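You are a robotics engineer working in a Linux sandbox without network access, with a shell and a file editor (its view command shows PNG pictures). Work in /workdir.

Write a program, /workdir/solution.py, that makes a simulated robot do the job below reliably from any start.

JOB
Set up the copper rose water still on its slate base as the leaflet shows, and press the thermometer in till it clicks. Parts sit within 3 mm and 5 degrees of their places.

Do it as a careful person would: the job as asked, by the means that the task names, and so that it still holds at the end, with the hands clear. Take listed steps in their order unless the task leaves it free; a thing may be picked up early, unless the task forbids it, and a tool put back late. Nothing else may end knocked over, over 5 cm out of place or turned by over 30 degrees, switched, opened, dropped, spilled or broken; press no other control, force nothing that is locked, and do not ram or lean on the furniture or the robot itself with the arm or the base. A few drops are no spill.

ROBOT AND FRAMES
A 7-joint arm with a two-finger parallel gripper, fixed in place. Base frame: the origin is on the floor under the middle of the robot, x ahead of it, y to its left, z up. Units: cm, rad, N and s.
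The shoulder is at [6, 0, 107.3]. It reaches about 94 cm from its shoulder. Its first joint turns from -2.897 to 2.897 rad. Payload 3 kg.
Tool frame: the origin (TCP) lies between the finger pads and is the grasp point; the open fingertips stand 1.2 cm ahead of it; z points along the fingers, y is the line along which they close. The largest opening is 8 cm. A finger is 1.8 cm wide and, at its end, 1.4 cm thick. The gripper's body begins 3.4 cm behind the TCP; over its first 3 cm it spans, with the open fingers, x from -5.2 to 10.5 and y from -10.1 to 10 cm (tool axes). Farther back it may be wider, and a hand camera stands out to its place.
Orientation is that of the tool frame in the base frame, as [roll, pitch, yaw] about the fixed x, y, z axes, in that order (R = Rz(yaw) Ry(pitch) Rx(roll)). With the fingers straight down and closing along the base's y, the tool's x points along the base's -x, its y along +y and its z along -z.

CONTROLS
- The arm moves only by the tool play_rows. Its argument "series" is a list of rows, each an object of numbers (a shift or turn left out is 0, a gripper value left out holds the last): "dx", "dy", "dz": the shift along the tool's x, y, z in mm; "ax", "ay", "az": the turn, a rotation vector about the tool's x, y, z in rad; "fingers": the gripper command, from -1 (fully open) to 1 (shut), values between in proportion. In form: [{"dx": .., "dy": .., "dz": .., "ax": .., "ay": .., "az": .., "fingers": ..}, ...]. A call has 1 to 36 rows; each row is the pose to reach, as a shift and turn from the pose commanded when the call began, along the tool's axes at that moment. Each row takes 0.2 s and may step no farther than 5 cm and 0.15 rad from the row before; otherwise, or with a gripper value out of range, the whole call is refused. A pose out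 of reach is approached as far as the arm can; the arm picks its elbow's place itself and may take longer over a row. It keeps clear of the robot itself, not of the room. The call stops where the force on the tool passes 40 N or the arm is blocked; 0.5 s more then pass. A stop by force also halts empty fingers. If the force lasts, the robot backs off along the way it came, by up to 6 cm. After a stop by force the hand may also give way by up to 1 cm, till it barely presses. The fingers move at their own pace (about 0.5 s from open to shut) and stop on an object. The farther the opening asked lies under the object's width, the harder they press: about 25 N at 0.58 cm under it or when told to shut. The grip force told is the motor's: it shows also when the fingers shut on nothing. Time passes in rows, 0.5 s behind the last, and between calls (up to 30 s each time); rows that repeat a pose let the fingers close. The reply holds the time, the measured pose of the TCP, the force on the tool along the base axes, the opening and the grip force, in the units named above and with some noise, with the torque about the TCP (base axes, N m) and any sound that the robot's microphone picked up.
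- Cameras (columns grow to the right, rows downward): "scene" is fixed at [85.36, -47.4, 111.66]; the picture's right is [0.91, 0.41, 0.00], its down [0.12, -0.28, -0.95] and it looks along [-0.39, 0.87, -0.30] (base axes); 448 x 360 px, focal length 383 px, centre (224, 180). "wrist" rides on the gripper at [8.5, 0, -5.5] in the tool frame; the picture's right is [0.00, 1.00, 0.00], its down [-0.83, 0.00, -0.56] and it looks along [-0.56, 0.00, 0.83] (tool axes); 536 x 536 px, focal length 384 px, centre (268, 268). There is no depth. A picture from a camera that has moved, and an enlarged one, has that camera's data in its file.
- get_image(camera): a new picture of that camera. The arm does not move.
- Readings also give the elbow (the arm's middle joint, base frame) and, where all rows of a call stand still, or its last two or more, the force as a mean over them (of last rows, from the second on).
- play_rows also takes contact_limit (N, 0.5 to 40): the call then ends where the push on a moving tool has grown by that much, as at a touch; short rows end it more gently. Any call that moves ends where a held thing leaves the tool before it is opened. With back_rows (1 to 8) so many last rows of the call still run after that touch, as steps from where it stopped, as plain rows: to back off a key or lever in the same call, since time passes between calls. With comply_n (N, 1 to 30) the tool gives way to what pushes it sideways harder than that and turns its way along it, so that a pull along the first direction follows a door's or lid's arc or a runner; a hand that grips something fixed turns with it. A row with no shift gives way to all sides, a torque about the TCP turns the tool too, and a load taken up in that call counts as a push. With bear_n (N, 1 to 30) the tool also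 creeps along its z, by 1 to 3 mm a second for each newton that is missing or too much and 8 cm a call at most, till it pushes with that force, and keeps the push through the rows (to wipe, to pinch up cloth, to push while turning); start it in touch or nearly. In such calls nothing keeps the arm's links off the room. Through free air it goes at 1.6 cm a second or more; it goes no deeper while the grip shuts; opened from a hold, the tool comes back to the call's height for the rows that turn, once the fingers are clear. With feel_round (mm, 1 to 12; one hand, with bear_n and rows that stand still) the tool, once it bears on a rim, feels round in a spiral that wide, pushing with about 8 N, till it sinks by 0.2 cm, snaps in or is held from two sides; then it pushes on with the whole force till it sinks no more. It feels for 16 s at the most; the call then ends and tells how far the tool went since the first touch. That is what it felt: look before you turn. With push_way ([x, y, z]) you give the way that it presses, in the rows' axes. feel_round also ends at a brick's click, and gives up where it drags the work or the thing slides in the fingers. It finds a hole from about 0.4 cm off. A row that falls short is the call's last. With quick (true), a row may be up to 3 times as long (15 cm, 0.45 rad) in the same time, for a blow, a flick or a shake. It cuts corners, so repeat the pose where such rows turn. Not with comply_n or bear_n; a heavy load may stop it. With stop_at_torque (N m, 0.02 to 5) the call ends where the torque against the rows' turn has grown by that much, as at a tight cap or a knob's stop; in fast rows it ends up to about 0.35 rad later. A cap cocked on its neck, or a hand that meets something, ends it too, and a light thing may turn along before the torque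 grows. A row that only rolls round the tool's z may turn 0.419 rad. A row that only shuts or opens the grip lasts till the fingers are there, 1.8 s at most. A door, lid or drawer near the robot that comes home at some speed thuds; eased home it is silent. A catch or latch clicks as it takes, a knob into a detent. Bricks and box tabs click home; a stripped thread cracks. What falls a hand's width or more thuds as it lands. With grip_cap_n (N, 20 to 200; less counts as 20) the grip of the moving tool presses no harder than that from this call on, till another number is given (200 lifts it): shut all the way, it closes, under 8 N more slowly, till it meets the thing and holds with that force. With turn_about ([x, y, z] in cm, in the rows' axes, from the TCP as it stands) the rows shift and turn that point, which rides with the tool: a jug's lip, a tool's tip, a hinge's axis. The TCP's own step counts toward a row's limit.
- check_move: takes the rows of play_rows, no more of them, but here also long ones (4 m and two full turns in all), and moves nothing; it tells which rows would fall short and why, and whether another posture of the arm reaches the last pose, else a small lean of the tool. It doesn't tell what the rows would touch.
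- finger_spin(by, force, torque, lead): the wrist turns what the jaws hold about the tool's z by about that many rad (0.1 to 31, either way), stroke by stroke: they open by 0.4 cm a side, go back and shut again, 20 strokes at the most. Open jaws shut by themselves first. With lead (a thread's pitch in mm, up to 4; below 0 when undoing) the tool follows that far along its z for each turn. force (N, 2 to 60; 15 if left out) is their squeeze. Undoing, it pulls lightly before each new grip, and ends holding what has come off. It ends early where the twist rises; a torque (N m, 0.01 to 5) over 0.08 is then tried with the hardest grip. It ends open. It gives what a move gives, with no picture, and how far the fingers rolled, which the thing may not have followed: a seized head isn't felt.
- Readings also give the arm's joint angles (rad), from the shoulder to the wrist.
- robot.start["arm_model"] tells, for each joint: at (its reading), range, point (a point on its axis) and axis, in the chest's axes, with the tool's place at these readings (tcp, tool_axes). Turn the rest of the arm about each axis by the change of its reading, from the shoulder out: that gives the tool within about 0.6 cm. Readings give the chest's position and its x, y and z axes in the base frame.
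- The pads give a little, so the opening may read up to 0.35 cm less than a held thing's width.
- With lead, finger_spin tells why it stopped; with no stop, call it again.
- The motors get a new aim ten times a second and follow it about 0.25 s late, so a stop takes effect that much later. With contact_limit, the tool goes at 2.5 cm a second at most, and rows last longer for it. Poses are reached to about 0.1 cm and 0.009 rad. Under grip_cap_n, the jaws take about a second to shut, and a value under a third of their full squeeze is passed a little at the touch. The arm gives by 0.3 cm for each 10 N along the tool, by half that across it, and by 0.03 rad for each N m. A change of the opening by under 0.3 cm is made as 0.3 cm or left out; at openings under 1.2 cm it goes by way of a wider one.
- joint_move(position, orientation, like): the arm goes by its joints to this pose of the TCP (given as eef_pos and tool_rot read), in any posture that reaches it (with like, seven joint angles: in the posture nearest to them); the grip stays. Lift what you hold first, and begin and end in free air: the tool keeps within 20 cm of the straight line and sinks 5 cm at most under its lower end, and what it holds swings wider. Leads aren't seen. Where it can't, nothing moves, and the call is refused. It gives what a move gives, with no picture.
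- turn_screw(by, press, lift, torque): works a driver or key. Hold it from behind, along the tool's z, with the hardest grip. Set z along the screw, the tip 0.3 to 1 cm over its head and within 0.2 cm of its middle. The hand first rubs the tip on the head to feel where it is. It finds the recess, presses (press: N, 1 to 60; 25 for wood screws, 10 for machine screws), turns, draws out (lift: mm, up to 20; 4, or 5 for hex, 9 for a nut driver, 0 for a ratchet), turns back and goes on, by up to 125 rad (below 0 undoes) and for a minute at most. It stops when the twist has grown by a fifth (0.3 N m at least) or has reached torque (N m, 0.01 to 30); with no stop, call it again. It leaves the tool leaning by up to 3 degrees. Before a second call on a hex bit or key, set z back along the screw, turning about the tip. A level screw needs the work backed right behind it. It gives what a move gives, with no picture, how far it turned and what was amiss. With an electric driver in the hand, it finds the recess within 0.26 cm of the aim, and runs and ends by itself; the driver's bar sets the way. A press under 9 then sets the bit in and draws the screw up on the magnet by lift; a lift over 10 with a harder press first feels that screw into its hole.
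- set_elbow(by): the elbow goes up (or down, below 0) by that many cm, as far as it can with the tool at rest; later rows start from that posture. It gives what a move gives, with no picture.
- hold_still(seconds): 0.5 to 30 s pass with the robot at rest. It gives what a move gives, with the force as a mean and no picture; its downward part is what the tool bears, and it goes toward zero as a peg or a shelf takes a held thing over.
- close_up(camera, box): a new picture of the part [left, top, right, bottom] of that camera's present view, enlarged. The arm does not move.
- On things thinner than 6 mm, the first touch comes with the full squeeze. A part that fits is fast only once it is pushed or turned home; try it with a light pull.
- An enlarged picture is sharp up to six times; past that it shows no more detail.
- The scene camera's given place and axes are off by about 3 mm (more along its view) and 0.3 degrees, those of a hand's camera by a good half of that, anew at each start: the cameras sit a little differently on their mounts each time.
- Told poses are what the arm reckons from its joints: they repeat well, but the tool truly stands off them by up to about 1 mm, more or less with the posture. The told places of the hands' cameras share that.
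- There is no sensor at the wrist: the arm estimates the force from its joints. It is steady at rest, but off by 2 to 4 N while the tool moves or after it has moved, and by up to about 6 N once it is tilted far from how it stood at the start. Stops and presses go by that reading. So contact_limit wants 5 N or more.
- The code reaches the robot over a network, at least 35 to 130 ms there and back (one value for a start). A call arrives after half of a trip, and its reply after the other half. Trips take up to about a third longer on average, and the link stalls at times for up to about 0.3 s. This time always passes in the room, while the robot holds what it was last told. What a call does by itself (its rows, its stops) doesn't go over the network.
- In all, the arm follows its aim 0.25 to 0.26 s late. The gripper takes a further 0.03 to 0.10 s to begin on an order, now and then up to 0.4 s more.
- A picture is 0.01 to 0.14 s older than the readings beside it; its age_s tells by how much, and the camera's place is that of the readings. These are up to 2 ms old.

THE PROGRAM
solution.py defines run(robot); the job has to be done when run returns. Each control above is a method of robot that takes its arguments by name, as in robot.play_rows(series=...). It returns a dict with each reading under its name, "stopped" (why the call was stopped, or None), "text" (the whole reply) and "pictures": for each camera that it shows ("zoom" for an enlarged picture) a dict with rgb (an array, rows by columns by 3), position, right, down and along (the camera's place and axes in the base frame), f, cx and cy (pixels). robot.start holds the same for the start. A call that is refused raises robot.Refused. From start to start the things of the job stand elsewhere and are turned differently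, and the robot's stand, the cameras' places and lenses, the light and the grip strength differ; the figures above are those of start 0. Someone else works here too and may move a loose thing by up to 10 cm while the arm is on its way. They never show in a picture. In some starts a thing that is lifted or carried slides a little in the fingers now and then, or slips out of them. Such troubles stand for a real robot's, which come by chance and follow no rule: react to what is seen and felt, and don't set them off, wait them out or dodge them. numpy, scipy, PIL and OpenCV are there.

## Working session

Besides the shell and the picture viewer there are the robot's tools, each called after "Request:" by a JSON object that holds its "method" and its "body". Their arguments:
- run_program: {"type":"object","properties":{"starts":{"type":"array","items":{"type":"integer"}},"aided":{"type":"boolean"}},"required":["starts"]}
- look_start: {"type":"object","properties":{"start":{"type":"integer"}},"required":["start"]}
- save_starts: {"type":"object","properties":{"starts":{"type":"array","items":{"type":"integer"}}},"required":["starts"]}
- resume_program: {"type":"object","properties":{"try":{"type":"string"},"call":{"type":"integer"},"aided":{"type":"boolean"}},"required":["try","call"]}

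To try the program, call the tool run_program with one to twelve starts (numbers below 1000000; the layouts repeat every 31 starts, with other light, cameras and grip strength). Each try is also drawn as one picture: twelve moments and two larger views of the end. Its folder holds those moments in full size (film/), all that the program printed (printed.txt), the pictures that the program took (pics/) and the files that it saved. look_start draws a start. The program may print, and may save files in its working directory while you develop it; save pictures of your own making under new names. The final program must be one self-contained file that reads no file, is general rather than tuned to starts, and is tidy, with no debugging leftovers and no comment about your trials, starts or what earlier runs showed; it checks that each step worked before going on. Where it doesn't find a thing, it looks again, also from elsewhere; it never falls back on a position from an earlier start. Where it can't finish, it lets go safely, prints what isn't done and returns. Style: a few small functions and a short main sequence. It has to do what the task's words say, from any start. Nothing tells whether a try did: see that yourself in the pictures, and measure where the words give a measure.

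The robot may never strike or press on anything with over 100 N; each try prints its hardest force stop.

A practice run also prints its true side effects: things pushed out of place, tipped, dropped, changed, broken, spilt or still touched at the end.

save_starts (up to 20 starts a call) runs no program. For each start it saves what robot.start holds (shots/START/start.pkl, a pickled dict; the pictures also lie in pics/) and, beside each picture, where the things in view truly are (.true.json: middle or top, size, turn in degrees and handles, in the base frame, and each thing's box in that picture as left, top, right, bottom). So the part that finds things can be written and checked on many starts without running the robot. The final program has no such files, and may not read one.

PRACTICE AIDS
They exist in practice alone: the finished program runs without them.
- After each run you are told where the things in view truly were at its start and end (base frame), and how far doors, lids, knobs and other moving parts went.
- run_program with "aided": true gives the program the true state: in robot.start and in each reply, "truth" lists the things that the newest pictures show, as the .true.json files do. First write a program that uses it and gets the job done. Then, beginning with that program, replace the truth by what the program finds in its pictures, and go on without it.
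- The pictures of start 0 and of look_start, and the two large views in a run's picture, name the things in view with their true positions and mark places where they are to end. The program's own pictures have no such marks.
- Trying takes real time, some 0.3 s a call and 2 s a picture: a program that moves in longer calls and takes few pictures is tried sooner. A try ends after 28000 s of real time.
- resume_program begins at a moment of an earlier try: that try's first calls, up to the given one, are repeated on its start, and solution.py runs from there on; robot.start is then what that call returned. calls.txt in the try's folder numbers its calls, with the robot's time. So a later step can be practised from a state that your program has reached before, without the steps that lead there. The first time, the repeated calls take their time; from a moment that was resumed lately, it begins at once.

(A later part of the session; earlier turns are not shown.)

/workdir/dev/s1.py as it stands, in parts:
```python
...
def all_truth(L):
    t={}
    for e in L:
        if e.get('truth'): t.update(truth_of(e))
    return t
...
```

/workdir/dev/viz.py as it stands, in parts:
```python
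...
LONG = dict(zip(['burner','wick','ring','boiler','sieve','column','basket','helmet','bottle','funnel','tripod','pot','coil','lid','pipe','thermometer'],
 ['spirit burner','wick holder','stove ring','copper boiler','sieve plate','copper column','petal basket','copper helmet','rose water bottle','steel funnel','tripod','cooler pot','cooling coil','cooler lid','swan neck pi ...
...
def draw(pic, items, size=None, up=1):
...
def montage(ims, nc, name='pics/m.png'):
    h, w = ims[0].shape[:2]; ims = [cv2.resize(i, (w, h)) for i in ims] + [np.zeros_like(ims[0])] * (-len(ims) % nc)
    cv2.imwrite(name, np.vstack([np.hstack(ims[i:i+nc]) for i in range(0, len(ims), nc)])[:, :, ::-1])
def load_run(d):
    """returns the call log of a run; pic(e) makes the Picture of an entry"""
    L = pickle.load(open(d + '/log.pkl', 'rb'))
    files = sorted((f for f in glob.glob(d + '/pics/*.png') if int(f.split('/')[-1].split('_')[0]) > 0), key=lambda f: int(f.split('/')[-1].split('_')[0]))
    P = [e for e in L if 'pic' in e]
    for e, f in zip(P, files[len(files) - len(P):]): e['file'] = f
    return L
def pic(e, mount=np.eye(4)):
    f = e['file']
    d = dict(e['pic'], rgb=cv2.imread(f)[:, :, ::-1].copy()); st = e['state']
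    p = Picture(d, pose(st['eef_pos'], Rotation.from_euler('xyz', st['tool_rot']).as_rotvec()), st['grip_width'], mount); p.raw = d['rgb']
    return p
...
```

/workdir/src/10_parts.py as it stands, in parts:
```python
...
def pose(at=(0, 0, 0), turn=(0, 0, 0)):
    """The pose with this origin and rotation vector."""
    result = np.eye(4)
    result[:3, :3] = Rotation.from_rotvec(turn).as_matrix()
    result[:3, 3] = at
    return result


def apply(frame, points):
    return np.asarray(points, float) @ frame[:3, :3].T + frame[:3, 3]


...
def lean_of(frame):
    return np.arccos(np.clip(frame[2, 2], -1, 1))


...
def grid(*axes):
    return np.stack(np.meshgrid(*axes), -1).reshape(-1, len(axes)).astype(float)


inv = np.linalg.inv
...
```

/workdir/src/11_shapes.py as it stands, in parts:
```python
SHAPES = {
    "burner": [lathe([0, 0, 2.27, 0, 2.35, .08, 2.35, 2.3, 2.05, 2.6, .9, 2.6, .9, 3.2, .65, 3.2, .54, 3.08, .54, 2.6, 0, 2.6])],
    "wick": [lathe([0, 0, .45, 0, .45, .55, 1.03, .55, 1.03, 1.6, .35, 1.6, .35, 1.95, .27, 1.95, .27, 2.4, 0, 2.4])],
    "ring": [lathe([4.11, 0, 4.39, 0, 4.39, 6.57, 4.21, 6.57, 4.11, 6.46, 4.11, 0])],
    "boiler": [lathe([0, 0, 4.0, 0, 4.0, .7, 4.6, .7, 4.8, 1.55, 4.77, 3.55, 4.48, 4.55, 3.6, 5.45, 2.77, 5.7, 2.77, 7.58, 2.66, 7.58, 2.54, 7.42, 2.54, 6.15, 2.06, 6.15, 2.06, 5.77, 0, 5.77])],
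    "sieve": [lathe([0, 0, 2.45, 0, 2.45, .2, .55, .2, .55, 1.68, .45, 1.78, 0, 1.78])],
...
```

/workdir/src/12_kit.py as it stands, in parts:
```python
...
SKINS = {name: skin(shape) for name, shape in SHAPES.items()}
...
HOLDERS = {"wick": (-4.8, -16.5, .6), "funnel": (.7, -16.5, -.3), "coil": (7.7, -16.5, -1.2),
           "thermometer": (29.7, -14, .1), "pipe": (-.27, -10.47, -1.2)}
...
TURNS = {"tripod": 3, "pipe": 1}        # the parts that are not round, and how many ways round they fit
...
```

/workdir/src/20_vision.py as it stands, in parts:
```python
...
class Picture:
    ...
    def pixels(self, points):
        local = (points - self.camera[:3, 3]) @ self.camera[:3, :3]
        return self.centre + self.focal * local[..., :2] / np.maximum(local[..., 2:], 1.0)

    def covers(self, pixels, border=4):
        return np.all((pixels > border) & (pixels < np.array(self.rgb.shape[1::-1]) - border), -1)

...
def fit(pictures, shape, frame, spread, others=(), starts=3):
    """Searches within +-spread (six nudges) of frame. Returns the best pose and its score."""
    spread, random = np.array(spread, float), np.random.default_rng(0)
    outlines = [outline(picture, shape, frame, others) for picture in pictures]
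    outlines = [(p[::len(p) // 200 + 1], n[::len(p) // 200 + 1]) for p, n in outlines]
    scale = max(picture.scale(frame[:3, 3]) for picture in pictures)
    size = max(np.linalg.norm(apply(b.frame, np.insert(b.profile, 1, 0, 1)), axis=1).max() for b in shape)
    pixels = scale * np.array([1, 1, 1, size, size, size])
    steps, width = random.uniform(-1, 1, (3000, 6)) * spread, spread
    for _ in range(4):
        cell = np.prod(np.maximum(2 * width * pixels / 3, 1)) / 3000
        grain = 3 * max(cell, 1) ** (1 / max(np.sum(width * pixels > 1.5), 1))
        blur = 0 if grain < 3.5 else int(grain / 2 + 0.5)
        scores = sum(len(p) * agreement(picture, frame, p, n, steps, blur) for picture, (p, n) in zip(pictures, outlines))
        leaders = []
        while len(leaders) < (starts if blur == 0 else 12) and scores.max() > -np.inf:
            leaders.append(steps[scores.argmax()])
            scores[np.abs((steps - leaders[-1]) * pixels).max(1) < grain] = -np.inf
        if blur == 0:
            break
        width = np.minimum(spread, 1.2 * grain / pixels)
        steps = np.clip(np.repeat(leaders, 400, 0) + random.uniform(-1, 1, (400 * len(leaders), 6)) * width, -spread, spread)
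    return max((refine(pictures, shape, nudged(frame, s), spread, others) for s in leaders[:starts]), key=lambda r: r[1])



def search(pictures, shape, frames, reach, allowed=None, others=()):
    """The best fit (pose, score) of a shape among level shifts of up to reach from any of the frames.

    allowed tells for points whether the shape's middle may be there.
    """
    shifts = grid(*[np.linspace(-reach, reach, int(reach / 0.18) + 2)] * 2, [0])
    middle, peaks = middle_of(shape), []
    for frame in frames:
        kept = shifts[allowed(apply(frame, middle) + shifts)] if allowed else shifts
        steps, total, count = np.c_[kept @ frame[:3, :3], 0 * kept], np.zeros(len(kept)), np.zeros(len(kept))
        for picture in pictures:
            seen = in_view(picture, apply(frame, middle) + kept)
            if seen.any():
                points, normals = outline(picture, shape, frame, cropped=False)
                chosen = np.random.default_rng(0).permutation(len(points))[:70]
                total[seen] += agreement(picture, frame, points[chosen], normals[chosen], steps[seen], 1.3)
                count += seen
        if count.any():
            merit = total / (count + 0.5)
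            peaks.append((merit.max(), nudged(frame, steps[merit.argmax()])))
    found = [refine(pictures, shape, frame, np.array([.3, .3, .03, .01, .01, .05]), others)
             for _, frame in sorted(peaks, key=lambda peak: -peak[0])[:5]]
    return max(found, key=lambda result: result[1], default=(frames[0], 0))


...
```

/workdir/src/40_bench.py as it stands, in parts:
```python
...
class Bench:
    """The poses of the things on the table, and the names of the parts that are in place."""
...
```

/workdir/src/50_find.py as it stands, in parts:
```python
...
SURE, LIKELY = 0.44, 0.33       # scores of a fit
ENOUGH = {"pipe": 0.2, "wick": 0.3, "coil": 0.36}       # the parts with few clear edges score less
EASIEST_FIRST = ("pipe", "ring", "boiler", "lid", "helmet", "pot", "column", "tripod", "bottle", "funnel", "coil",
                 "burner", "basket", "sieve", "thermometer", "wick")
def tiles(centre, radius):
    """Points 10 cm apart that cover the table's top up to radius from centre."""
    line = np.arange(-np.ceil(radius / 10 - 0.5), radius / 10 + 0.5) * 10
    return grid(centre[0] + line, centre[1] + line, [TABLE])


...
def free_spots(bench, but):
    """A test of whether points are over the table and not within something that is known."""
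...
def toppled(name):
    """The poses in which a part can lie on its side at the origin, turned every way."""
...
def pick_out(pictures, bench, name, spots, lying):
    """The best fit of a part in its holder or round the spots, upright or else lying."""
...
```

```bash
cd /workdir && cat src/50_find.py src/60_plan.py
```

```text
# --------------------------------------------------------------------------------- finding things

SURE, LIKELY = 0.44, 0.33       # scores of a fit
ENOUGH = {"pipe": 0.2, "wick": 0.3, "coil": 0.36}       # the parts with few clear edges score less
EASIEST_FIRST = ("pipe", "ring", "boiler", "lid", "helmet", "pot", "column", "tripod", "bottle", "funnel", "coil",
                 "burner", "basket", "sieve", "thermometer", "wick")


def tiles(centre, radius):
    """Points 10 cm apart that cover the table's top up to radius from centre."""
    line = np.arange(-np.ceil(radius / 10 - 0.5), radius / 10 + 0.5) * 10
    return grid(centre[0] + line, centre[1] + line, [TABLE])


def find_slate(hand, bench):
    """Looks round for the slate, then from four sides at it, which also calibrates the camera."""
    start = bearing(hand.tool[:3, 3])
    for side in start + np.array([0, 0.7, -0.7, 1.3, -1.3, 0.35, -0.35, 1.0, -1.0]):
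        spot = apply(pose(SHOULDER * [1, 1, 0], (0, 0, np.clip(side, -2.2, 2.2))), (56, 0, TABLE))
        frames = [pose((x, y, SLATE_TOP)) for x, y, _ in tiles(spot, 25)]
        rings, score = search([look_at(hand, bench, spot, 44)], [lathe(body.profile) for body in SLATE[:2]], frames, 5)
        if score > 0.5:
            turns = [rings @ pose(turn=(0, 0, angle)) @ pose((TOWER, 0, 0)) for angle in np.arange(0, 2 * np.pi, 0.02)]
            slate, score = search([look_at(hand, bench, rings[:3, 3], 42)], SLATE[2:], turns, 0.2)
            if score > 0.4:
                break
    else:
        raise Trouble("the slate is nowhere to be seen")
    bench.poses["slate"] = pose((*slate[:2, 3], SLATE_TOP), (0, 0, yaw_of(slate)))
    bench.poses["leaflet"] = bench.poses["slate"] @ pose((0, 12, -1.8))
    pictures = [look_at(hand, bench, slate[:3, 3], 33, roll, 0) for roll in (-1.5, 3.1, 1.5, 0)]
    bench.poses["slate"], hand.mount = calibrate(pictures, SLATE, bench.poses["slate"])


def free_spots(bench, but):
    """A test of whether points are over the table and not within something that is known."""
    taken = cKDTree(np.vstack([apply(place, SKINS[name][::3])[:, :2] for name, place in bench.poses.items() if name != but]))

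    def allowed(points):
        x, y, _ = apply(inv(bench.poses["slate"]), points).T
        return (np.abs(x) < 62) & (y > -25) & (y < 38) & (taken.query(points[:, :2], distance_upper_bound=1)[0] > 0.8)
    return allowed


def toppled(name):
    """The poses in which a part can lie on its side at the origin, turned every way."""
    middle = SKINS[name].mean(0)
    points, tilts = SKINS[name][::3] - middle, np.arange(0, np.pi, 0.02)
    turns = Rotation.from_euler("zy", grid(np.arange(0, 2 * np.pi / TURNS[name], 0.035) if name in TURNS else [0], tilts))
    heights = -(points @ turns.as_matrix()[:, 2].T).min(0).reshape(len(tilts), -1)
    stable = (heights == minimum_filter(heights, 15, mode="wrap")) & (np.abs(tilts - 1.3) < 1)[:, None]
    rests = [pose((0, 0, heights.flat[k]), turns[int(k)].as_rotvec()) @ pose(-middle) for k in np.flatnonzero(stable)]
    step = 0.6 / np.linalg.norm(points, axis=1).max()
    return [pose(turn=(0, 0, angle)) @ rest for rest in rests for angle in np.arange(0, 2 * np.pi, step)]


def pick_out(pictures, bench, name, spots, lying):
    """The best fit of a part in its holder or round the spots, upright or else lying."""
    shape, allowed = SHAPES[name], free_spots(bench, name)
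    if lying:
        rests = toppled(name)
        found = [search(pictures, shape, [pose(spot) @ rest for spot in spots for rest in rests], 5, allowed)]
    elif name == "tripod":
        ring, _ = search(pictures, shape[:1], [pose(spot) for spot in spots], 5, allowed)
        found = [search(pictures, shape, [ring @ pose(turn=(0, 0, angle)) for angle in np.arange(0, 2.1, 0.07)], 0.4)]
    else:
        found = [search(pictures, shape, [pose(spot) for spot in spots], 5, allowed)] if name != "pipe" else []
    if name in HOLDERS:
        found.append(search(pictures, shape, [bench.poses["slate"] @ pose(HOLDERS[name])], 0.3))
    return max(found, key=lambda result: result[1])


def identify(pictures, bench, names, spots):
    """Enters in bench the named parts that the pictures show round the spots: first those that are plain to see."""
    guesses = {}
    for name in sorted(names, key=EASIEST_FIRST.index):
        frame, score = guesses[name] = pick_out(pictures, bench, name, spots, False)
        if score > ENOUGH.get(name, SURE):
            bench.poses[name] = frame
    for name in [name for name in guesses if name not in bench.poses]:
        frame, score = max((pick_out(pictures, bench, name, spots, lying) for lying in (False, True)), key=lambda result: result[1])
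        if score > ENOUGH.get(name, LIKELY):
            bench.poses[name] = frame


def survey(hand, bench):
    """Looks over the whole table for the leaflet and for every part whose place is not known."""
    slate = bench.poses["slate"]
    for xs, ys, distance in (((-39, -13, 13, 39), (-14, 12), 40), ((-46, -23, 0, 23, 46), (-18, 1, 20), 33)):
        missing = [name for name in KIT if name not in bench.poses]
        if missing:
            spots = [(x, y, 0) for k, y in enumerate(ys) for x in xs[::(-1) ** k]]
            pictures = [look_at(hand, bench, spot, distance) for spot in apply(slate, spots)]
            turns = [slate @ pose((0, 24, -1.8), (0, 0, angle)) for angle in np.arange(-0.4, 0.41, 0.025)]
            bench.poses["leaflet"], _ = search(pictures, LEAFLET, turns, 14)
            identify(pictures, bench, missing, tiles(slate[:3, 3], 65))

# -------------------------------------------------------------------------------- choosing a grip

HEADINGS = 24
SURFACES = {name: cKDTree(SKINS[name]) for name in KIT}


def seat_of(bench, name):
    """Where a part belongs, going by where the parts under it really stand."""
    part, slate = KIT[name], bench.poses["slate"]
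    seat = slate @ pose((-TOWER if name in LEFT else TOWER, 0, 0))
    if name == "pipe":
        left, right = bench.poses["helmet"][:3, 3], bench.poses["coil"][:3, 3]
        return pose((*(left + right)[:2] / 2, right[2] + part.rise), (0, 0, np.arctan2(*(right - left)[1::-1])))
    if name == "thermometer":
        return raised(bench.poses["pipe"], part.rise)
    if part.on != "slate":
        under = bench.poses[part.on][:3, 3]
        seat[:3, 3] = under + np.clip(seat[:3, 3] - under, -0.03, 0.03) * [1, 1, 0] + [0, 0, part.rise]
    return seat


def jaws(name):
    """The opening with which the fingers come and go."""
    return KIT[name].width + (0.6 if name in NARROW else 1.3)


def grip_at(name, heading, tilt, side):
    """The part's pose in the tool's frame for one way of gripping it. A tilted hand stays back a little."""
    part = KIT[name]
    tool = tool_pose((0, side * part.wall, part.height), 0, tilt) @ pose((0, 0, -0.65 * abs(np.sin(tilt))))
    return inv(pose(turn=(0, 0, 2 * np.pi * heading / HEADINGS)) @ tool)


def backed(name, frame, distance):
    """The shift that takes the open fingers off a part at frame."""
    return pose(distance * (unit(frame[:3, 2] + [0, 0, 0.1]) if KIT[name].wall else UP))


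def clear_of_part(name, grip):
    """Whether the open hand has room round the part itself."""
    balls = carried(inv(grip), hand_balls(jaws(name)))
    return (SURFACES[name].query(balls[:, :3], distance_upper_bound=4)[0] > balls[:, 3] + 0.1).all()


def awkwardness(name, frame, grip, gaps):
    """How hard it is to bring the hand to this grip on a part at frame; infinite if it can't be done."""
    tool, hand, cost = frame @ inv(grip), hand_balls(jaws(name)), 0.0
    if tool[2, 2] > -0.35:
        return np.inf
    for distance in (0, 1.5, 3.5, 6, 9):
        balls = robot_balls(backed(name, frame, distance) @ tool, hand)
        if balls is None:
            return np.inf
        room = gaps(balls) / np.minimum(1.5 * balls[:, 3], 3)
        if room.min() < 0.1:
            return np.inf
        cost += np.sum(np.maximum(1 - room, 0) ** 2 * np.minimum(balls[:, 3], 3))
    return cost + 0.1 * (polar(tool)[3] - 0.3) ** 2 + 3 * (1 + tool[2, 2])


def turned_seats(name, seat):
    count = TURNS.get(name, HEADINGS)
    return [seat @ pose(turn=(0, 0, 2 * np.pi * k / count)) for k in range(count)]


def best_seat(bench, name, seat, grip):
    """The cost and the turn of the seat that suits a part held in this grip."""
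    gaps = bench.gauge(name)
    return min(((awkwardness(name, turned, grip, gaps), turned) for turned in turned_seats(name, seat)), key=lambda pair: pair[0])


def choose_grip(bench, name, seat):
    """The cost and the grip that can best both pick the part and bring it to seat."""
    frame, gaps, best = bench.poses[name], bench.gauge(name), (np.inf, None)
    for tilt in sorted(np.arange(-1.05, 1.1, 0.175), key=abs):
        for side in (1, -1) if KIT[name].wall else (0,):
            grips = [grip_at(name, heading, tilt, side) for heading in range(HEADINGS)]
            picks = sorted((awkwardness(name, frame, grip, gaps) + 6 * tilt ** 2, k) for k, grip in enumerate(grips)
                           if clear_of_part(name, grip))
            for cost, k in picks[:HEADINGS if name in TURNS else 1]:
                if cost < best[0]:
                    best = min(best, (cost + best_seat(bench, name, seat, grips[k])[0], grips[k]), key=lambda pair: pair[0])
        if best[0] < 6 * tilt ** 2 + 3:
            break
    return best
```

```bash
cd /workdir && cat dev/log.py dev/load.py dev/viz.py dev/s1.py dev/s6.py dev/p1.py dev/e6.py dev/top.py
```

```text
import pickle, time, json
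np.set_printoptions(precision=2, suppress=True, linewidth=200)
LONG = dict(zip(['burner','wick','ring','boiler','sieve','column','basket','helmet','bottle','funnel','tripod','pot','coil','lid','pipe','thermometer'],
 ['spirit burner','wick holder','stove ring','copper boiler','sieve plate','copper column','petal basket','copper helmet','rose water bottle','steel funnel','tripod','cooler pot','cooling coil','cooler lid','swan neck pipe','dial thermometer']))
def true_pose(x):
    c = np.array([*x['centre'][:2], x['foot_top_z'][0]]); a = np.radians(x['yaw'])
    F = pose(c, (0, 0, a))
    if x['name'] == 'tripod': F = F @ pose((0, -0.47, 0))
    return F
class Tap:
    """dev only: records every call"""
    def __init__(s, robot):
        s._r = robot; s.start = robot.start; s.Refused = robot.Refused; s.log = []; s.tag = ''; s.last = robot.start; s.truth = robot.start.get('truth')
    def __getattr__(s, name):
        f = getattr(s._r, name)
        def call(**kw):
            r = f(**kw)
            if 'eef_pos' in r: s.last = r
            if r.get('truth'): s.truth = r['truth']
            e = dict(n=len(s.log) + 1, name=name, tag=s.tag, kw={k: v for k, v in kw.items() if k != 'series'}, rows=len(kw.get('series', [])), truth=r.get('truth') if r['pictures'] else None,
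                     state={k: v for k, v in s.last.items() if k not in ('pictures', 'truth', 'text', 'arm_model')}, text=r['text'])
            for p in r['pictures'].values(): e['pic'] = {k: v for k, v in p.items() if k != 'rgb'}
            s.log.append(e)
            return r
        return call
    def save(s): pickle.dump(s.log, open('log.pkl', 'wb'))
import glob as _g
for _f in sorted(_g.glob('/workdir/src/*.py')) + ['/workdir/dev/viz.py']:
    exec(compile(open(_f).read(), _f, 'exec'))
import pickle, time, glob, json
np.set_printoptions(precision=3, suppress=True, linewidth=200)
LONG = dict(zip(['burner','wick','ring','boiler','sieve','column','basket','helmet','bottle','funnel','tripod','pot','coil','lid','pipe','thermometer'],
 ['spirit burner','wick holder','stove ring','copper boiler','sieve plate','copper column','petal basket','copper helmet','rose water bottle','steel funnel','tripod','cooler pot','cooling coil','cooler lid','swan neck pipe','dial thermometer']))
def true_pose(x):
    c = np.array([*x['centre'][:2], x['foot_top_z'][0]]); a = np.radians(x['yaw'])
    F = pose(c, (0, 0, a))
    if x['name'] == 'tripod': F = F @ pose((0, -0.47, 0))
    return F
CAMF = np.eye(4); CAMF[:3] = np.column_stack([[0,1,0],[-0.8266,0,-0.5628],[-0.5628,0,0.8266],[8.5,0,-5.5]])
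def mkpic(d, opening=8.0, mount=np.eye(4), far=False):
    p = Picture(d, np.eye(4), opening, mount); p.tool = p.told @ inv(CAMF) if not far else pose((0,0,-500)); p.raw = d['rgb']; return p
def draw(pic, items, size=None, up=1):
    im = np.ascontiguousarray(getattr(pic, 'raw', pic.rgb.astype(np.uint8))).copy()
    if up != 1: im = cv2.resize(im, None, fx=up, fy=up, interpolation=cv2.INTER_CUBIC)
    for it in items:
        shape, F = it[:2]; col = it[2] if len(it) > 2 else (0, 255, 255)
        P, N = outline(pic, shape, F, it[3] if len(it) > 3 else ())
        for u in (pic.pixels(apply(F, P)) + .5) * up - .5:
            cv2.circle(im, (int(u[0]*16), int(u[1]*16)), 16, col, -1, cv2.LINE_AA, 4)
    return im if size is None else cv2.resize(im, size, interpolation=cv2.INTER_AREA)
def montage(ims, nc, name='pics/m.png'):
    h, w = ims[0].shape[:2]; ims = [cv2.resize(i, (w, h)) for i in ims] + [np.zeros_like(ims[0])] * (-len(ims) % nc)
    cv2.imwrite(name, np.vstack([np.hstack(ims[i:i+nc]) for i in range(0, len(ims), nc)])[:, :, ::-1])
def load_run(d):
    """returns the call log of a run; pic(e) makes the Picture of an entry"""
    L = pickle.load(open(d + '/log.pkl', 'rb'))
    files = sorted((f for f in glob.glob(d + '/pics/*.png') if int(f.split('/')[-1].split('_')[0]) > 0), key=lambda f: int(f.split('/')[-1].split('_')[0]))
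    P = [e for e in L if 'pic' in e]
    for e, f in zip(P, files[len(files) - len(P):]): e['file'] = f
    return L
def pic(e, mount=np.eye(4)):
    f = e['file']
    d = dict(e['pic'], rgb=cv2.imread(f)[:, :, ::-1].copy()); st = e['state']
    p = Picture(d, pose(st['eef_pos'], Rotation.from_euler('xyz', st['tool_rot']).as_rotvec()), st['grip_width'], mount); p.raw = d['rgb']
    return p
def truth_of(e): 
    t = {x['name']: x for x in e['truth']}
    return {n: true_pose(t[l]) for n, l in LONG.items() if l in t}
exec(open('/workdir/dev/load.py').read())
import glob
RUNS=sorted(glob.glob('runs/009*')+glob.glob('runs/010*'))
def all_truth(L):
    t={}
    for e in L:
        if e.get('truth'): t.update(truth_of(e))
    return t
if __name__=='__main__':
  out={}
  for r in RUNS:
    L=load_run(r); E=[e for e in L if 'pic' in e]; tr=all_truth(L); S0=tr['pipe']@pose((.27,10.47,1.2))
    for e in E[:2]:
        t=time.time(); p=pic(e); c=p.camera[:3,3]; b=bearing(c)
        rings=[lathe(l.profile) for l in SLATE[:2]]
        spots=[pose(apply(pose((6,0,75.8),(0,0,b)),q)) for q in grid(np.arange(34,83,12),np.arange(-24,25,12),[0])]
        F,s=search([p],rings,spots,6)[0]
        G,s2=search([p],SLATE,[F@pose(turn=(0,0,a))@pose((7.75,0,0)) for a in np.arange(0,6.28,.04)],0.2,3)[0]
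        print(r,'rings %.2f slate %.2f'%(s,s2),(inv(S0)@G)[:3,3],round(yaw_of(inv(S0)@G),3),'%.1fs'%(time.time()-t))
    P=[pic(e) for e in E if e['tag']=='slate']; t=time.time()
    S,m=calibrate(P,SLATE,S0@pose((.3,-.3,0),(0,0,.02)))
    print('   cal',(inv(S0)@S)[:3,3],round(yaw_of(inv(S0)@S),4),m[:3,3],turn_of(m),'%.1fs'%(time.time()-t),[np.round((inv(S)@refine([p],SLATE,S,np.array([.2,.2,0,0,0,0]))[0])[:2,3],2).tolist() for p in P], refine(P,SLATE,S,np.zeros(6))[1])
    out[r]=(S,m)
  pickle.dump(out,open('dev/cal.pkl','wb'))
exec(open('/workdir/dev/s1.py').read().split("if __name__")[0])
import sys
cal=pickle.load(open('dev/cal.pkl','rb'))
if sys.argv[1]=='0':
  for n in KIT:
    R=toppled(n); print(n,len(R),sorted({round(np.degrees(lean_of(r))) for r in R}),end='; ')
  print()
for r in RUNS[int(sys.argv[1])::2]:
    S,m=cal[r]; L=load_run(r); E=[e for e in L if 'pic' in e]; sv=[pic(e,m) for e in E][6:]; tr=all_truth(L); t=time.time()
    b=Bench(); b.poses['slate']=S
    b.poses['leaflet'],s=search(sv,LEAFLET,[S@pose((0,24,-1.8),(0,0,a)) for a in np.arange(-.4,.41,.025)],14)
    identify(sv,b,list(KIT),tiles(S[:3,3],65)); line='leaflet %.2f %s'%(s,(inv(S)@b.poses['leaflet'])[:2,3].round(1))
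    for n in KIT:
        if n not in b.poses: line+=' %s MISSING'%n; continue
        F=b.poses[n]; e=np.linalg.norm((F-tr[n])[:3,3])
        line+=' %s %.2f%s'%(n,refine(sv,SHAPES[n],F,np.zeros(6))[1],'' if e<.25 else ' ERR%.1f lean %.0f'%(e,np.degrees(lean_of(F))))
    print(r,line,'%.0fs'%(time.time()-t),flush=True); pickle.dump(b.poses,open(r+'/poses.pkl','wb'))
exec(open('/workdir/dev/top.py').read().split("if __name__")[0])
import sys
def bench_of(i):
    S,t=start(i); b=Bench(); T=true_pose(t['swan neck pipe']); T[2,3]=75.8; b.poses['slate']=T@pose((.27,10.47,0))
    for n,l in LONG.items():
        if l not in t: print(i,'missing',n); continue
        x=t[l]; F=true_pose(x)
        if x['tilt']>10:
            h=max(bd.profile[:,1].max() for bd in SHAPES[n]); a={5:-2.3,29:1.,26:2.4}[i]
            F=pose(x['centre'][:2]+[74+(2.64 if n=='coil' else 2.04*np.cos(1.075)+.45*np.sin(1.075))],(0,0,a))@pose(turn=(0,np.radians(x['tilt']),0))@pose((0,0,-h/2))
        elif n not in TURNS: F=pose(F[:3,3],(0,0,bearing(F[:3,3])))
        b.poses[n]=F
    ys=[apply(inv(b.poses['slate']),p[:3,3]) for n,p in b.poses.items()]
    b.poses['leaflet']=b.poses['slate']@pose((0,max([20]+[q[1]+6 for q in ys if abs(q[0])<18]),-1.8))
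    if any(abs(q[0])>=18 and abs(q[0])<26 and q[1]>15 for q in ys): b.poses['leaflet']=b.poses['leaflet']@pose((0,8,0))
    return b
if __name__=='__main__':
  for i in range(int(sys.argv[1]),31,2):
    b=bench_of(i); line=''; t0=time.time()
    for n in KIT:
        if n not in b.poses: b.poses[n]=seat_of(b,n); continue
        seat=seat_of(b,n); c,g=choose_grip(b,n,seat)
        tilt=np.degrees(np.pi-lean_of(inv(g))) if g is not None else 0
        if c>6 or tilt>1: line+=' %s(r%.0f) c%.0f t%.0f;'%(n,np.hypot(*(b.poses[n][:2,3]-SHOULDER[:2])),c,tilt)
        b.poses[n]=seat
    print(i,line,'%.0fs'%(time.time()-t0),flush=True)
def run(robot):
    robot = Tap(robot); hand = Hand(robot); bench = Bench()
    t = {x['name']: x for x in robot.start['truth']}
    P = true_pose(t['swan neck pipe']); P[2, 3] = 75.8; S = P @ pose((0.27, 10.47, 0))
    b = bearing(hand.tool[:3, 3])
    def shot(tag, *a):
        T = viewpoint(bench, *a); travel(hand, bench, T, opening=8); robot.tag = tag; hand.look(); robot.tag = ''
        e = inv(T) @ hand.tool
        if np.abs(e[:3, 3]).max() > .1 or np.abs(turn_of(e)).max() > .005: print(tag, polar(T), e[:3, 3], turn_of(e))
    for d in (0, np.sign(bearing(S[:3, 3]) - b) * 0.7):
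        shot('find', np.array([6 + 56 * np.cos(b + d), 56 * np.sin(b + d), 74]), 44)
    bench.poses['slate'] = S
    SKINS['zone'] = boxes([-35, 35, 14, 14, 0, 28]); bench.poses['zone'] = S
    for roll in (-1.57, 0, 1.57, 3.1):
        T = tool_pose((0, 0, 0), bearing(S[:3, 3]) + roll, 0); T[:3, 3] = S[:3, 3] - apply(T @ CAMERA, 30 * np.array([0, -.12, 1]))
        shot('slate', S[:3, 3], 30, roll)
    for y, xs in ((-14, (-39, -13, 13, 39)), (12, (39, 13, -13, -39))):
        for x in xs: shot('survey', apply(S, (x, y, 0)), 40)
    robot.save(); print('clock', hand.reply['clock'])
exec(open('/workdir/dev/load.py').read())
def start(i):
    S=pickle.load(open(f'shots/{i}/start.pkl','rb')); t={}
    for c in ('scene','wrist'):
        for x in json.load(open(f'shots/{i}/pics/000_{c}.true.json'))['things']: t[x['name']]=x
    return S,t
if __name__=='__main__':
    ims=[]
    for i in range(0,31):
        S,t=start(i); T=true_pose(t['swan neck pipe']); T[2,3]=74
        c=apply(T,[0,10.5,0]); P=np.array([x['centre'] for x in t.values()]); b=np.degrees([bearing(p) for p in P])
        print(i,'slate r %.0f bearing %.0f yaw %.0f parts bearing %.0f..%.0f'%(np.hypot(*(c-SHOULDER)[:2]),np.degrees(bearing(c)),np.degrees(yaw_of(T)),b.min(),b.max()),'eef',S['eef_pos'],'cam',apply(inv(T),S['pictures']['scene']['position']).round(), S['pictures']['scene']['rgb'].shape, round(S['pictures']['scene']['f']))
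        ims.append(S['pictures']['scene']['rgb'])
    montage(ims[:16],4); print('ok')
```

View /workdir/start0/pics/000_scene.png

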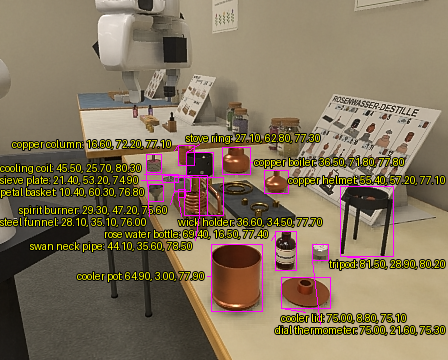

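```bash
cd /workdir && python3 - <<'E'
import re
p='src/20_vision.py'; s=open(p).read()
s=s.replace("default=(frames[0], 0))","default=(None, 0))").replace("key=lambda r: r[1])\n\n\n\ndef search","key=lambda r: r[1])\n\n\ndef search")
open(p,'w').write(s)
E
export OMP_NUM_THREADS=1 OPENBLAS_NUM_THREADS=1; (timeout 550 python3 dev/s6.py 0 > /tmp/a0.txt 2>&1 & timeout 550 python3 dev/s6.py 1 > /tmp/a1.txt 2>&1; wait); cat /tmp/a0.txt /tmp/a1.txt
```

```text
burner 29 [91]; wick 28 [46, 91]; ring 59 [91]; boiler 57 [119]; sieve 0 []; column 45 [89]; basket 76 [91, 131]; helmet 82 [61, 127]; bottle 39 [91]; funnel 30 [62]; tripod 111 [83]; pot 63 [89]; coil 61 [91]; lid 0 []; pipe 192 [91, 92]; thermometer 40 [53, 89]; 
runs/009_start16 leaflet 0.57 [-8.2 18.8] burner 0.58 wick 0.36 ring 0.69 boiler 0.60 sieve 0.41 column 0.62 basket 0.50 helmet 0.63 bottle 0.51 funnel 0.59 tripod 0.59 pot 0.58 coil 0.47 lid 0.59 pipe 0.38 thermometer 0.54 32s
runs/010_start13 leaflet 0.59 [ 0.4 24.6] burner 0.54 wick 0.32 ring 0.67 boiler 0.60 sieve 0.47 column 0.58 basket 0.50 helmet 0.62 bottle 0.53 funnel 0.65 tripod 0.63 pot 0.59 coil 0.49 lid 0.63 pipe 0.34 thermometer 0.60 32s
runs/010_start26 leaflet 0.56 [-11.   22.1] burner 0.54 wick 0.41 ring 0.65 boiler 0.63 sieve 0.50 column 0.63 basket 0.57 helmet 0.57 bottle 0.54 funnel 0.61 tripod 0.64 pot 0.59 coil MISSING lid 0.63 pipe 0.32 thermometer 0.59 110s
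runs/010_start4 leaflet 0.45 [ 6.5 21.5] burner 0.55 wick 0.41 ring 0.61 boiler 0.64 sieve 0.51 column 0.62 basket 0.55 helmet 0.64 bottle 0.54 funnel 0.63 tripod 0.64 pot 0.61 coil 0.44 lid 0.65 pipe 0.37 thermometer 0.51 24s
runs/009_start5 leaflet 0.57 [-4.6 24.4] burner 0.54 wick 0.44 ring 0.65 boiler 0.62 sieve 0.44 column 0.61 basket 0.60 helmet 0.62 bottle 0.54 funnel 0.47 ERR3.1 lean 62 tripod 0.66 pot 0.60 coil 0.51 lid 0.66 pipe 0.40 thermometer 0.61 74s
runs/010_start25 leaflet 0.55 [ 0.  17.2] burner 0.57 wick 0.37 ring 0.67 boiler 0.64 sieve 0.53 column 0.60 basket 0.43 helmet 0.64 bottle 0.59 funnel 0.65 tripod 0.65 pot 0.55 coil 0.55 lid 0.65 pipe 0.36 thermometer 0.56 105s
runs/010_start29 leaflet 0.56 [ 4.1 20.2] burner 0.51 wick 0.38 ring 0.65 boiler 0.61 sieve 0.56 column 0.58 basket 0.55 helmet 0.64 bottle 0.43 funnel MISSING tripod 0.63 pot 0.60 coil 0.50 lid 0.62 pipe 0.33 thermometer 0.64 115s
runs/010_start9 leaflet 0.54 [ 8.3 21.1] burner 0.52 wick 0.40 ring 0.69 boiler 0.61 sieve 0.52 column 0.61 basket 0.62 helmet 0.62 bottle 0.54 funnel 0.59 tripod 0.67 pot 0.60 coil 0.39 lid 0.65 pipe 0.37 thermometer 0.60 29s
```

```bash
cd /workdir && cat > dev/s7.py <<'E'
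exec(open('/workdir/dev/s1.py').read().split("if __name__")[0])
cal=pickle.load(open('dev/cal.pkl','rb')); ims=[]
for r,n in (('runs/010_start26','coil'),('runs/010_start29','funnel'),('runs/009_start5','funnel')):
    S,m=cal[r]; L=load_run(r); E=[e for e in L if 'pic' in e]; sv=[pic(e,m) for e in E][6:]; tr=all_truth(L)
    x=[x for e in E for x in e['truth'] if x['name']==LONG[n]][-1]; print(x)
    b=Bench(); b.poses=pickle.load(open(r+'/poses.pkl','rb')); b.poses.pop(n,None)
    c=np.array(x['centre']); t=time.time()
    F,s=pick_out(sv,b,n,[np.r_[c[:2],74]],True); print(n,s,F[:3,3],np.degrees(lean_of(F)),time.time()-t, free_spots(b,n)(c[None]), apply(inv(S),c))
    k=0
    for p in sv:
        u=p.pixels(c)
        if p.covers(u,30) and k<4:
            k+=1; im=draw(p,[(SHAPES[n],F)],up=3); u=(u*3).astype(int); im=np.pad(im,((200,200),(200,200),(0,0))); ims.append(im[u[1]:u[1]+400,u[0]:u[0]+400])
    ims+=[np.zeros((400,400,3),np.uint8)]*(4-k)
montage(ims,4); print('ok')
E
OMP_NUM_THREADS=1 python3 dev/s7.py
```

```text
{'name': 'cooling coil', 'centre': [41.8, 7.0, 76.4], 'size': [5.3, 5.3, 11.4], 'yaw': 25.0, 'tilt': 90, 'foot_top_z': [73.0, 79.9]}
coil 0.2626418770709589 [39.221 12.013 76.722] 90.48980895031917 1.552293062210083 [ True] [ 18.247 -22.294   0.605]
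{'name': 'steel funnel', 'centre': [44.7, -1.1, 75.3], 'size': [4.2, 4.2, 4.1], 'yaw': 33.0, 'tilt': 61, 'foot_top_z': [72.1, 78.6]}
funnel 0.4922691896746855 [46.471 -0.926 74.417] 61.49969476760484 0.6210277080535889 [ True] [ -0.132 -22.056  -0.497]
{'name': 'steel funnel', 'centre': [50.8, 28.6, 75.3], 'size': [4.2, 4.2, 4.1], 'yaw': -156.0, 'tilt': 61, 'foot_top_z': [71.8, 78.9]}
funnel 0.2665761440238801 [50.311 29.45  74.517] 61.83312163570101 0.904271125793457 [ True] [ 14.479 -10.631  -0.506]
ok
```

View /workdir/pics/m.png

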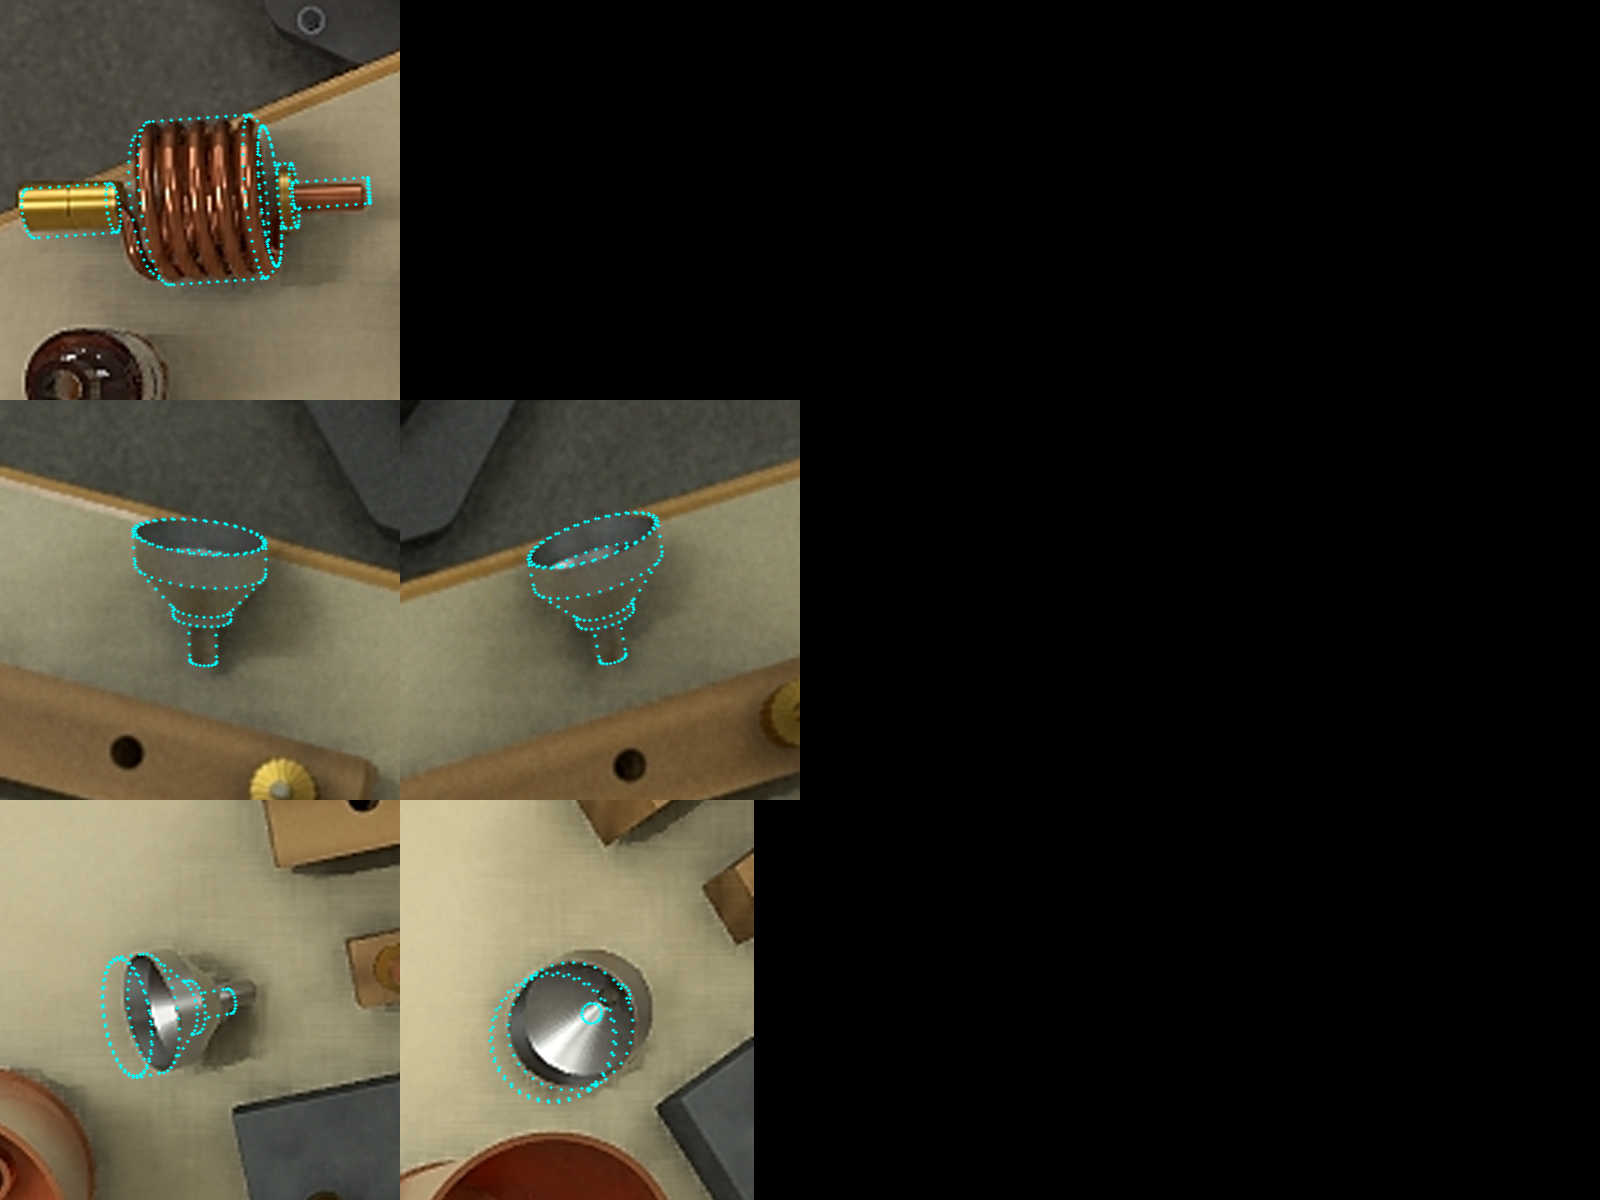

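```bash
cd /workdir && python3 - <<'E'
p='src/20_vision.py'; s=open(p).read()
s=s.replace("""key=lambda peak: -peak[0])[:5]]""","""key=lambda peak: -peak[0])[:5 + len(peaks) // 100]]""")
open(p,'w').write(s)
p='src/50_find.py'; s=open(p).read()
a=s.index("def toppled"); b=s.index("def identify")
s=s[:a]+'''def toppled(name):
    """The poses in which a part can lie on its side, with its middle over the origin."""
    middle = SKINS[name].mean(0)
    points, tilts = SKINS[name][::3] - middle, np.arange(0, np.pi, 0.02)
    turns = Rotation.from_euler("zy", grid(np.arange(0, 2 * np.pi / TURNS[name], 0.035) if name in TURNS else [0], tilts))
    heights = -(points @ turns.as_matrix()[:, 2].T).min(0).reshape(len(tilts), -1)
    stable = (heights == minimum_filter(heights, 15, mode="wrap")) & (np.abs(tilts - 1.3) < 1)[:, None]
    return [pose((0, 0, heights.flat[k]), turns[int(k)].as_rotvec()) @ pose(-middle) for k in np.flatnonzero(stable)]


def best_of(results):
    return max(results, key=lambda result: result[1], default=(None, 0))


def find_upright(pictures, bench, name, spots):
    """The best fit of a part that stands round the spots or waits in its holder."""
    shape, allowed, found = SHAPES[name], free_spots(bench, name), []
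    if name == "tripod":
        ring, score = search(pictures, shape[:1], [pose(spot) for spot in spots], 5, allowed)
        found.append(search(pictures, shape, [ring @ pose(turn=(0, 0, a)) for a in np.arange(0, 2.1, 0.07) if score], 0.4))
    elif name != "pipe":
        found.append(search(pictures, shape, [pose(spot) for spot in spots], 5, allowed))
    if name in HOLDERS:
        found.append(search(pictures, shape, [bench.poses["slate"] @ pose(HOLDERS[name])], 0.3))
    return best_of(found)


def find_lying(pictures, bench, name, spots):
    """The best fit of a part that lies on its side round the spots."""
    found = []
    for rest in toppled(name):
        shape = [body._replace(frame=rest @ body.frame) for body in SHAPES[name]]
        angles = np.arange(0, 2 * np.pi, 0.4 / np.linalg.norm(apply(rest, SKINS[name])[:, :2], axis=1).max())
        frame, score = search(pictures, shape, [pose(spot, (0, 0, a)) for spot in spots for a in angles], 5, free_spots(bench, name))
        found += [(frame @ rest, score)] if score else []
    return best_of(found)


'''+s[b:]
a=s.index("    guesses = {}"); b=s.index("def survey")
s=s[:a]+'''    for finder, needed in ((find_upright, SURE), (find_upright, LIKELY), (find_lying, LIKELY)):
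        for name in sorted(set(names) - set(bench.poses), key=EASIEST_FIRST.index):
            frame, score = finder(pictures, bench, name, spots)
            if score > min(needed, ENOUGH.get(name, 1)):
                bench.poses[name] = frame


'''+s[b:]
open(p,'w').write(s)
E
cat > dev/s7.py <<'E'
exec(open('/workdir/dev/s1.py').read().split("if __name__")[0])
import sys
cal=pickle.load(open('dev/cal.pkl','rb')); ims=[]
for r,n in (('runs/010_start26','coil'),('runs/010_start29','funnel'),('runs/009_start5','funnel'))[int(sys.argv[1])::2]:
    S,m=cal[r]; L=load_run(r); E=[e for e in L if 'pic' in e]; sv=[pic(e,m) for e in E][6:]; tr=all_truth(L)
    x=[x for e in E for x in e['truth'] if x['name']==LONG[n]][-1]
    b=Bench(); b.poses=pickle.load(open(r+'/poses.pkl','rb')); b.poses.pop(n,None)
    c=np.array(x['centre'])
    F,s=find_upright(sv,b,n,tiles(S[:3,3],65)); print(r,'upright',s,F[:3,3],c)
    for spots in ([np.r_[c[:2],74]],[np.r_[c[:2]+.17,74]],tiles(S[:3,3],65)):
        t=time.time(); F,s=find_lying(sv,b,n,spots); print(n,s,F[:3,3],np.degrees(lean_of(F)),time.time()-t,flush=True)
    b.poses[n]=F; pickle.dump(b.poses,open(r+'/poses.pkl','wb'))
E
export OMP_NUM_THREADS=1 OPENBLAS_NUM_THREADS=1; (timeout 550 python3 dev/s7.py 0 > /tmp/a0.txt 2>&1 & timeout 550 python3 dev/s7.py 1 > /tmp/a1.txt 2>&1; wait); cat /tmp/a0.txt /tmp/a1.txt
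```

```text
runs/010_start26 upright 0.14607774119018457 [18.203 68.845 74.006] [41.8  7.  76.4]
coil 0.2757969899298815 [39.258 12.015 76.704] 90.50875859016789 1.9711475372314453
coil 0.2011664530888435 [39.659 12.152 76.701] 90.5052825101553 1.975501298904419
coil 0.26222679473244326 [32.547 26.679 76.674] 90.18909420125152 151.87007641792297
runs/009_start5 upright 0.24147775576347036 [52.352 26.705 74.004] [50.8 28.6 75.3]
funnel 0.4117804839919145 [49.869 30.119 74.383] 61.8196645493923 1.0362625122070312
funnel 0.5040164987313609 [49.668 29.96  74.377] 61.675547263266274 1.025568962097168
funnel 0.5010246088423346 [49.579 29.883 74.37 ] 61.58626571928135 60.52417707443237
runs/010_start29 upright 0.2775551014724823 [100.667  50.166  74.   ] [44.7 -1.1 75.3]
funnel 0.5108235648098789 [46.485 -0.972 74.374] 61.553727769715294 0.6334888935089111
funnel 0.513425443665598 [46.491 -0.98  74.375] 61.57041346543102 0.645829439163208
funnel 0.5066358054825827 [46.476 -0.996 74.374] 61.57150495682068 53.69644093513489
```

```bash
cd /workdir && cat > dev/s8.py <<'E'
exec(open('/workdir/dev/s1.py').read().split("if __name__")[0])
mounts=pickle.load(open('dev/mounts.pkl','rb')); print(mounts.keys())
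ims=[]
for r in ('runs/008_start26','runs/008_start23'):
    L=load_run(r); E=[e for e in L if 'pic' in e and e['tag']=='coil']; print(r,len(E))
    for e in E[:4]:
        p=pic(e); ims.append(cv2.resize(p.raw,(450,450)))
    ims+=[np.zeros((450,450,3),np.uint8)]*(-len(ims)%4)
montage(ims,4); print('ok')
E
python3 dev/s8.py
```

```text
dict_keys(['runs/008_start26', 'runs/008_start23'])
runs/008_start26 2
runs/008_start23 2
ok
```

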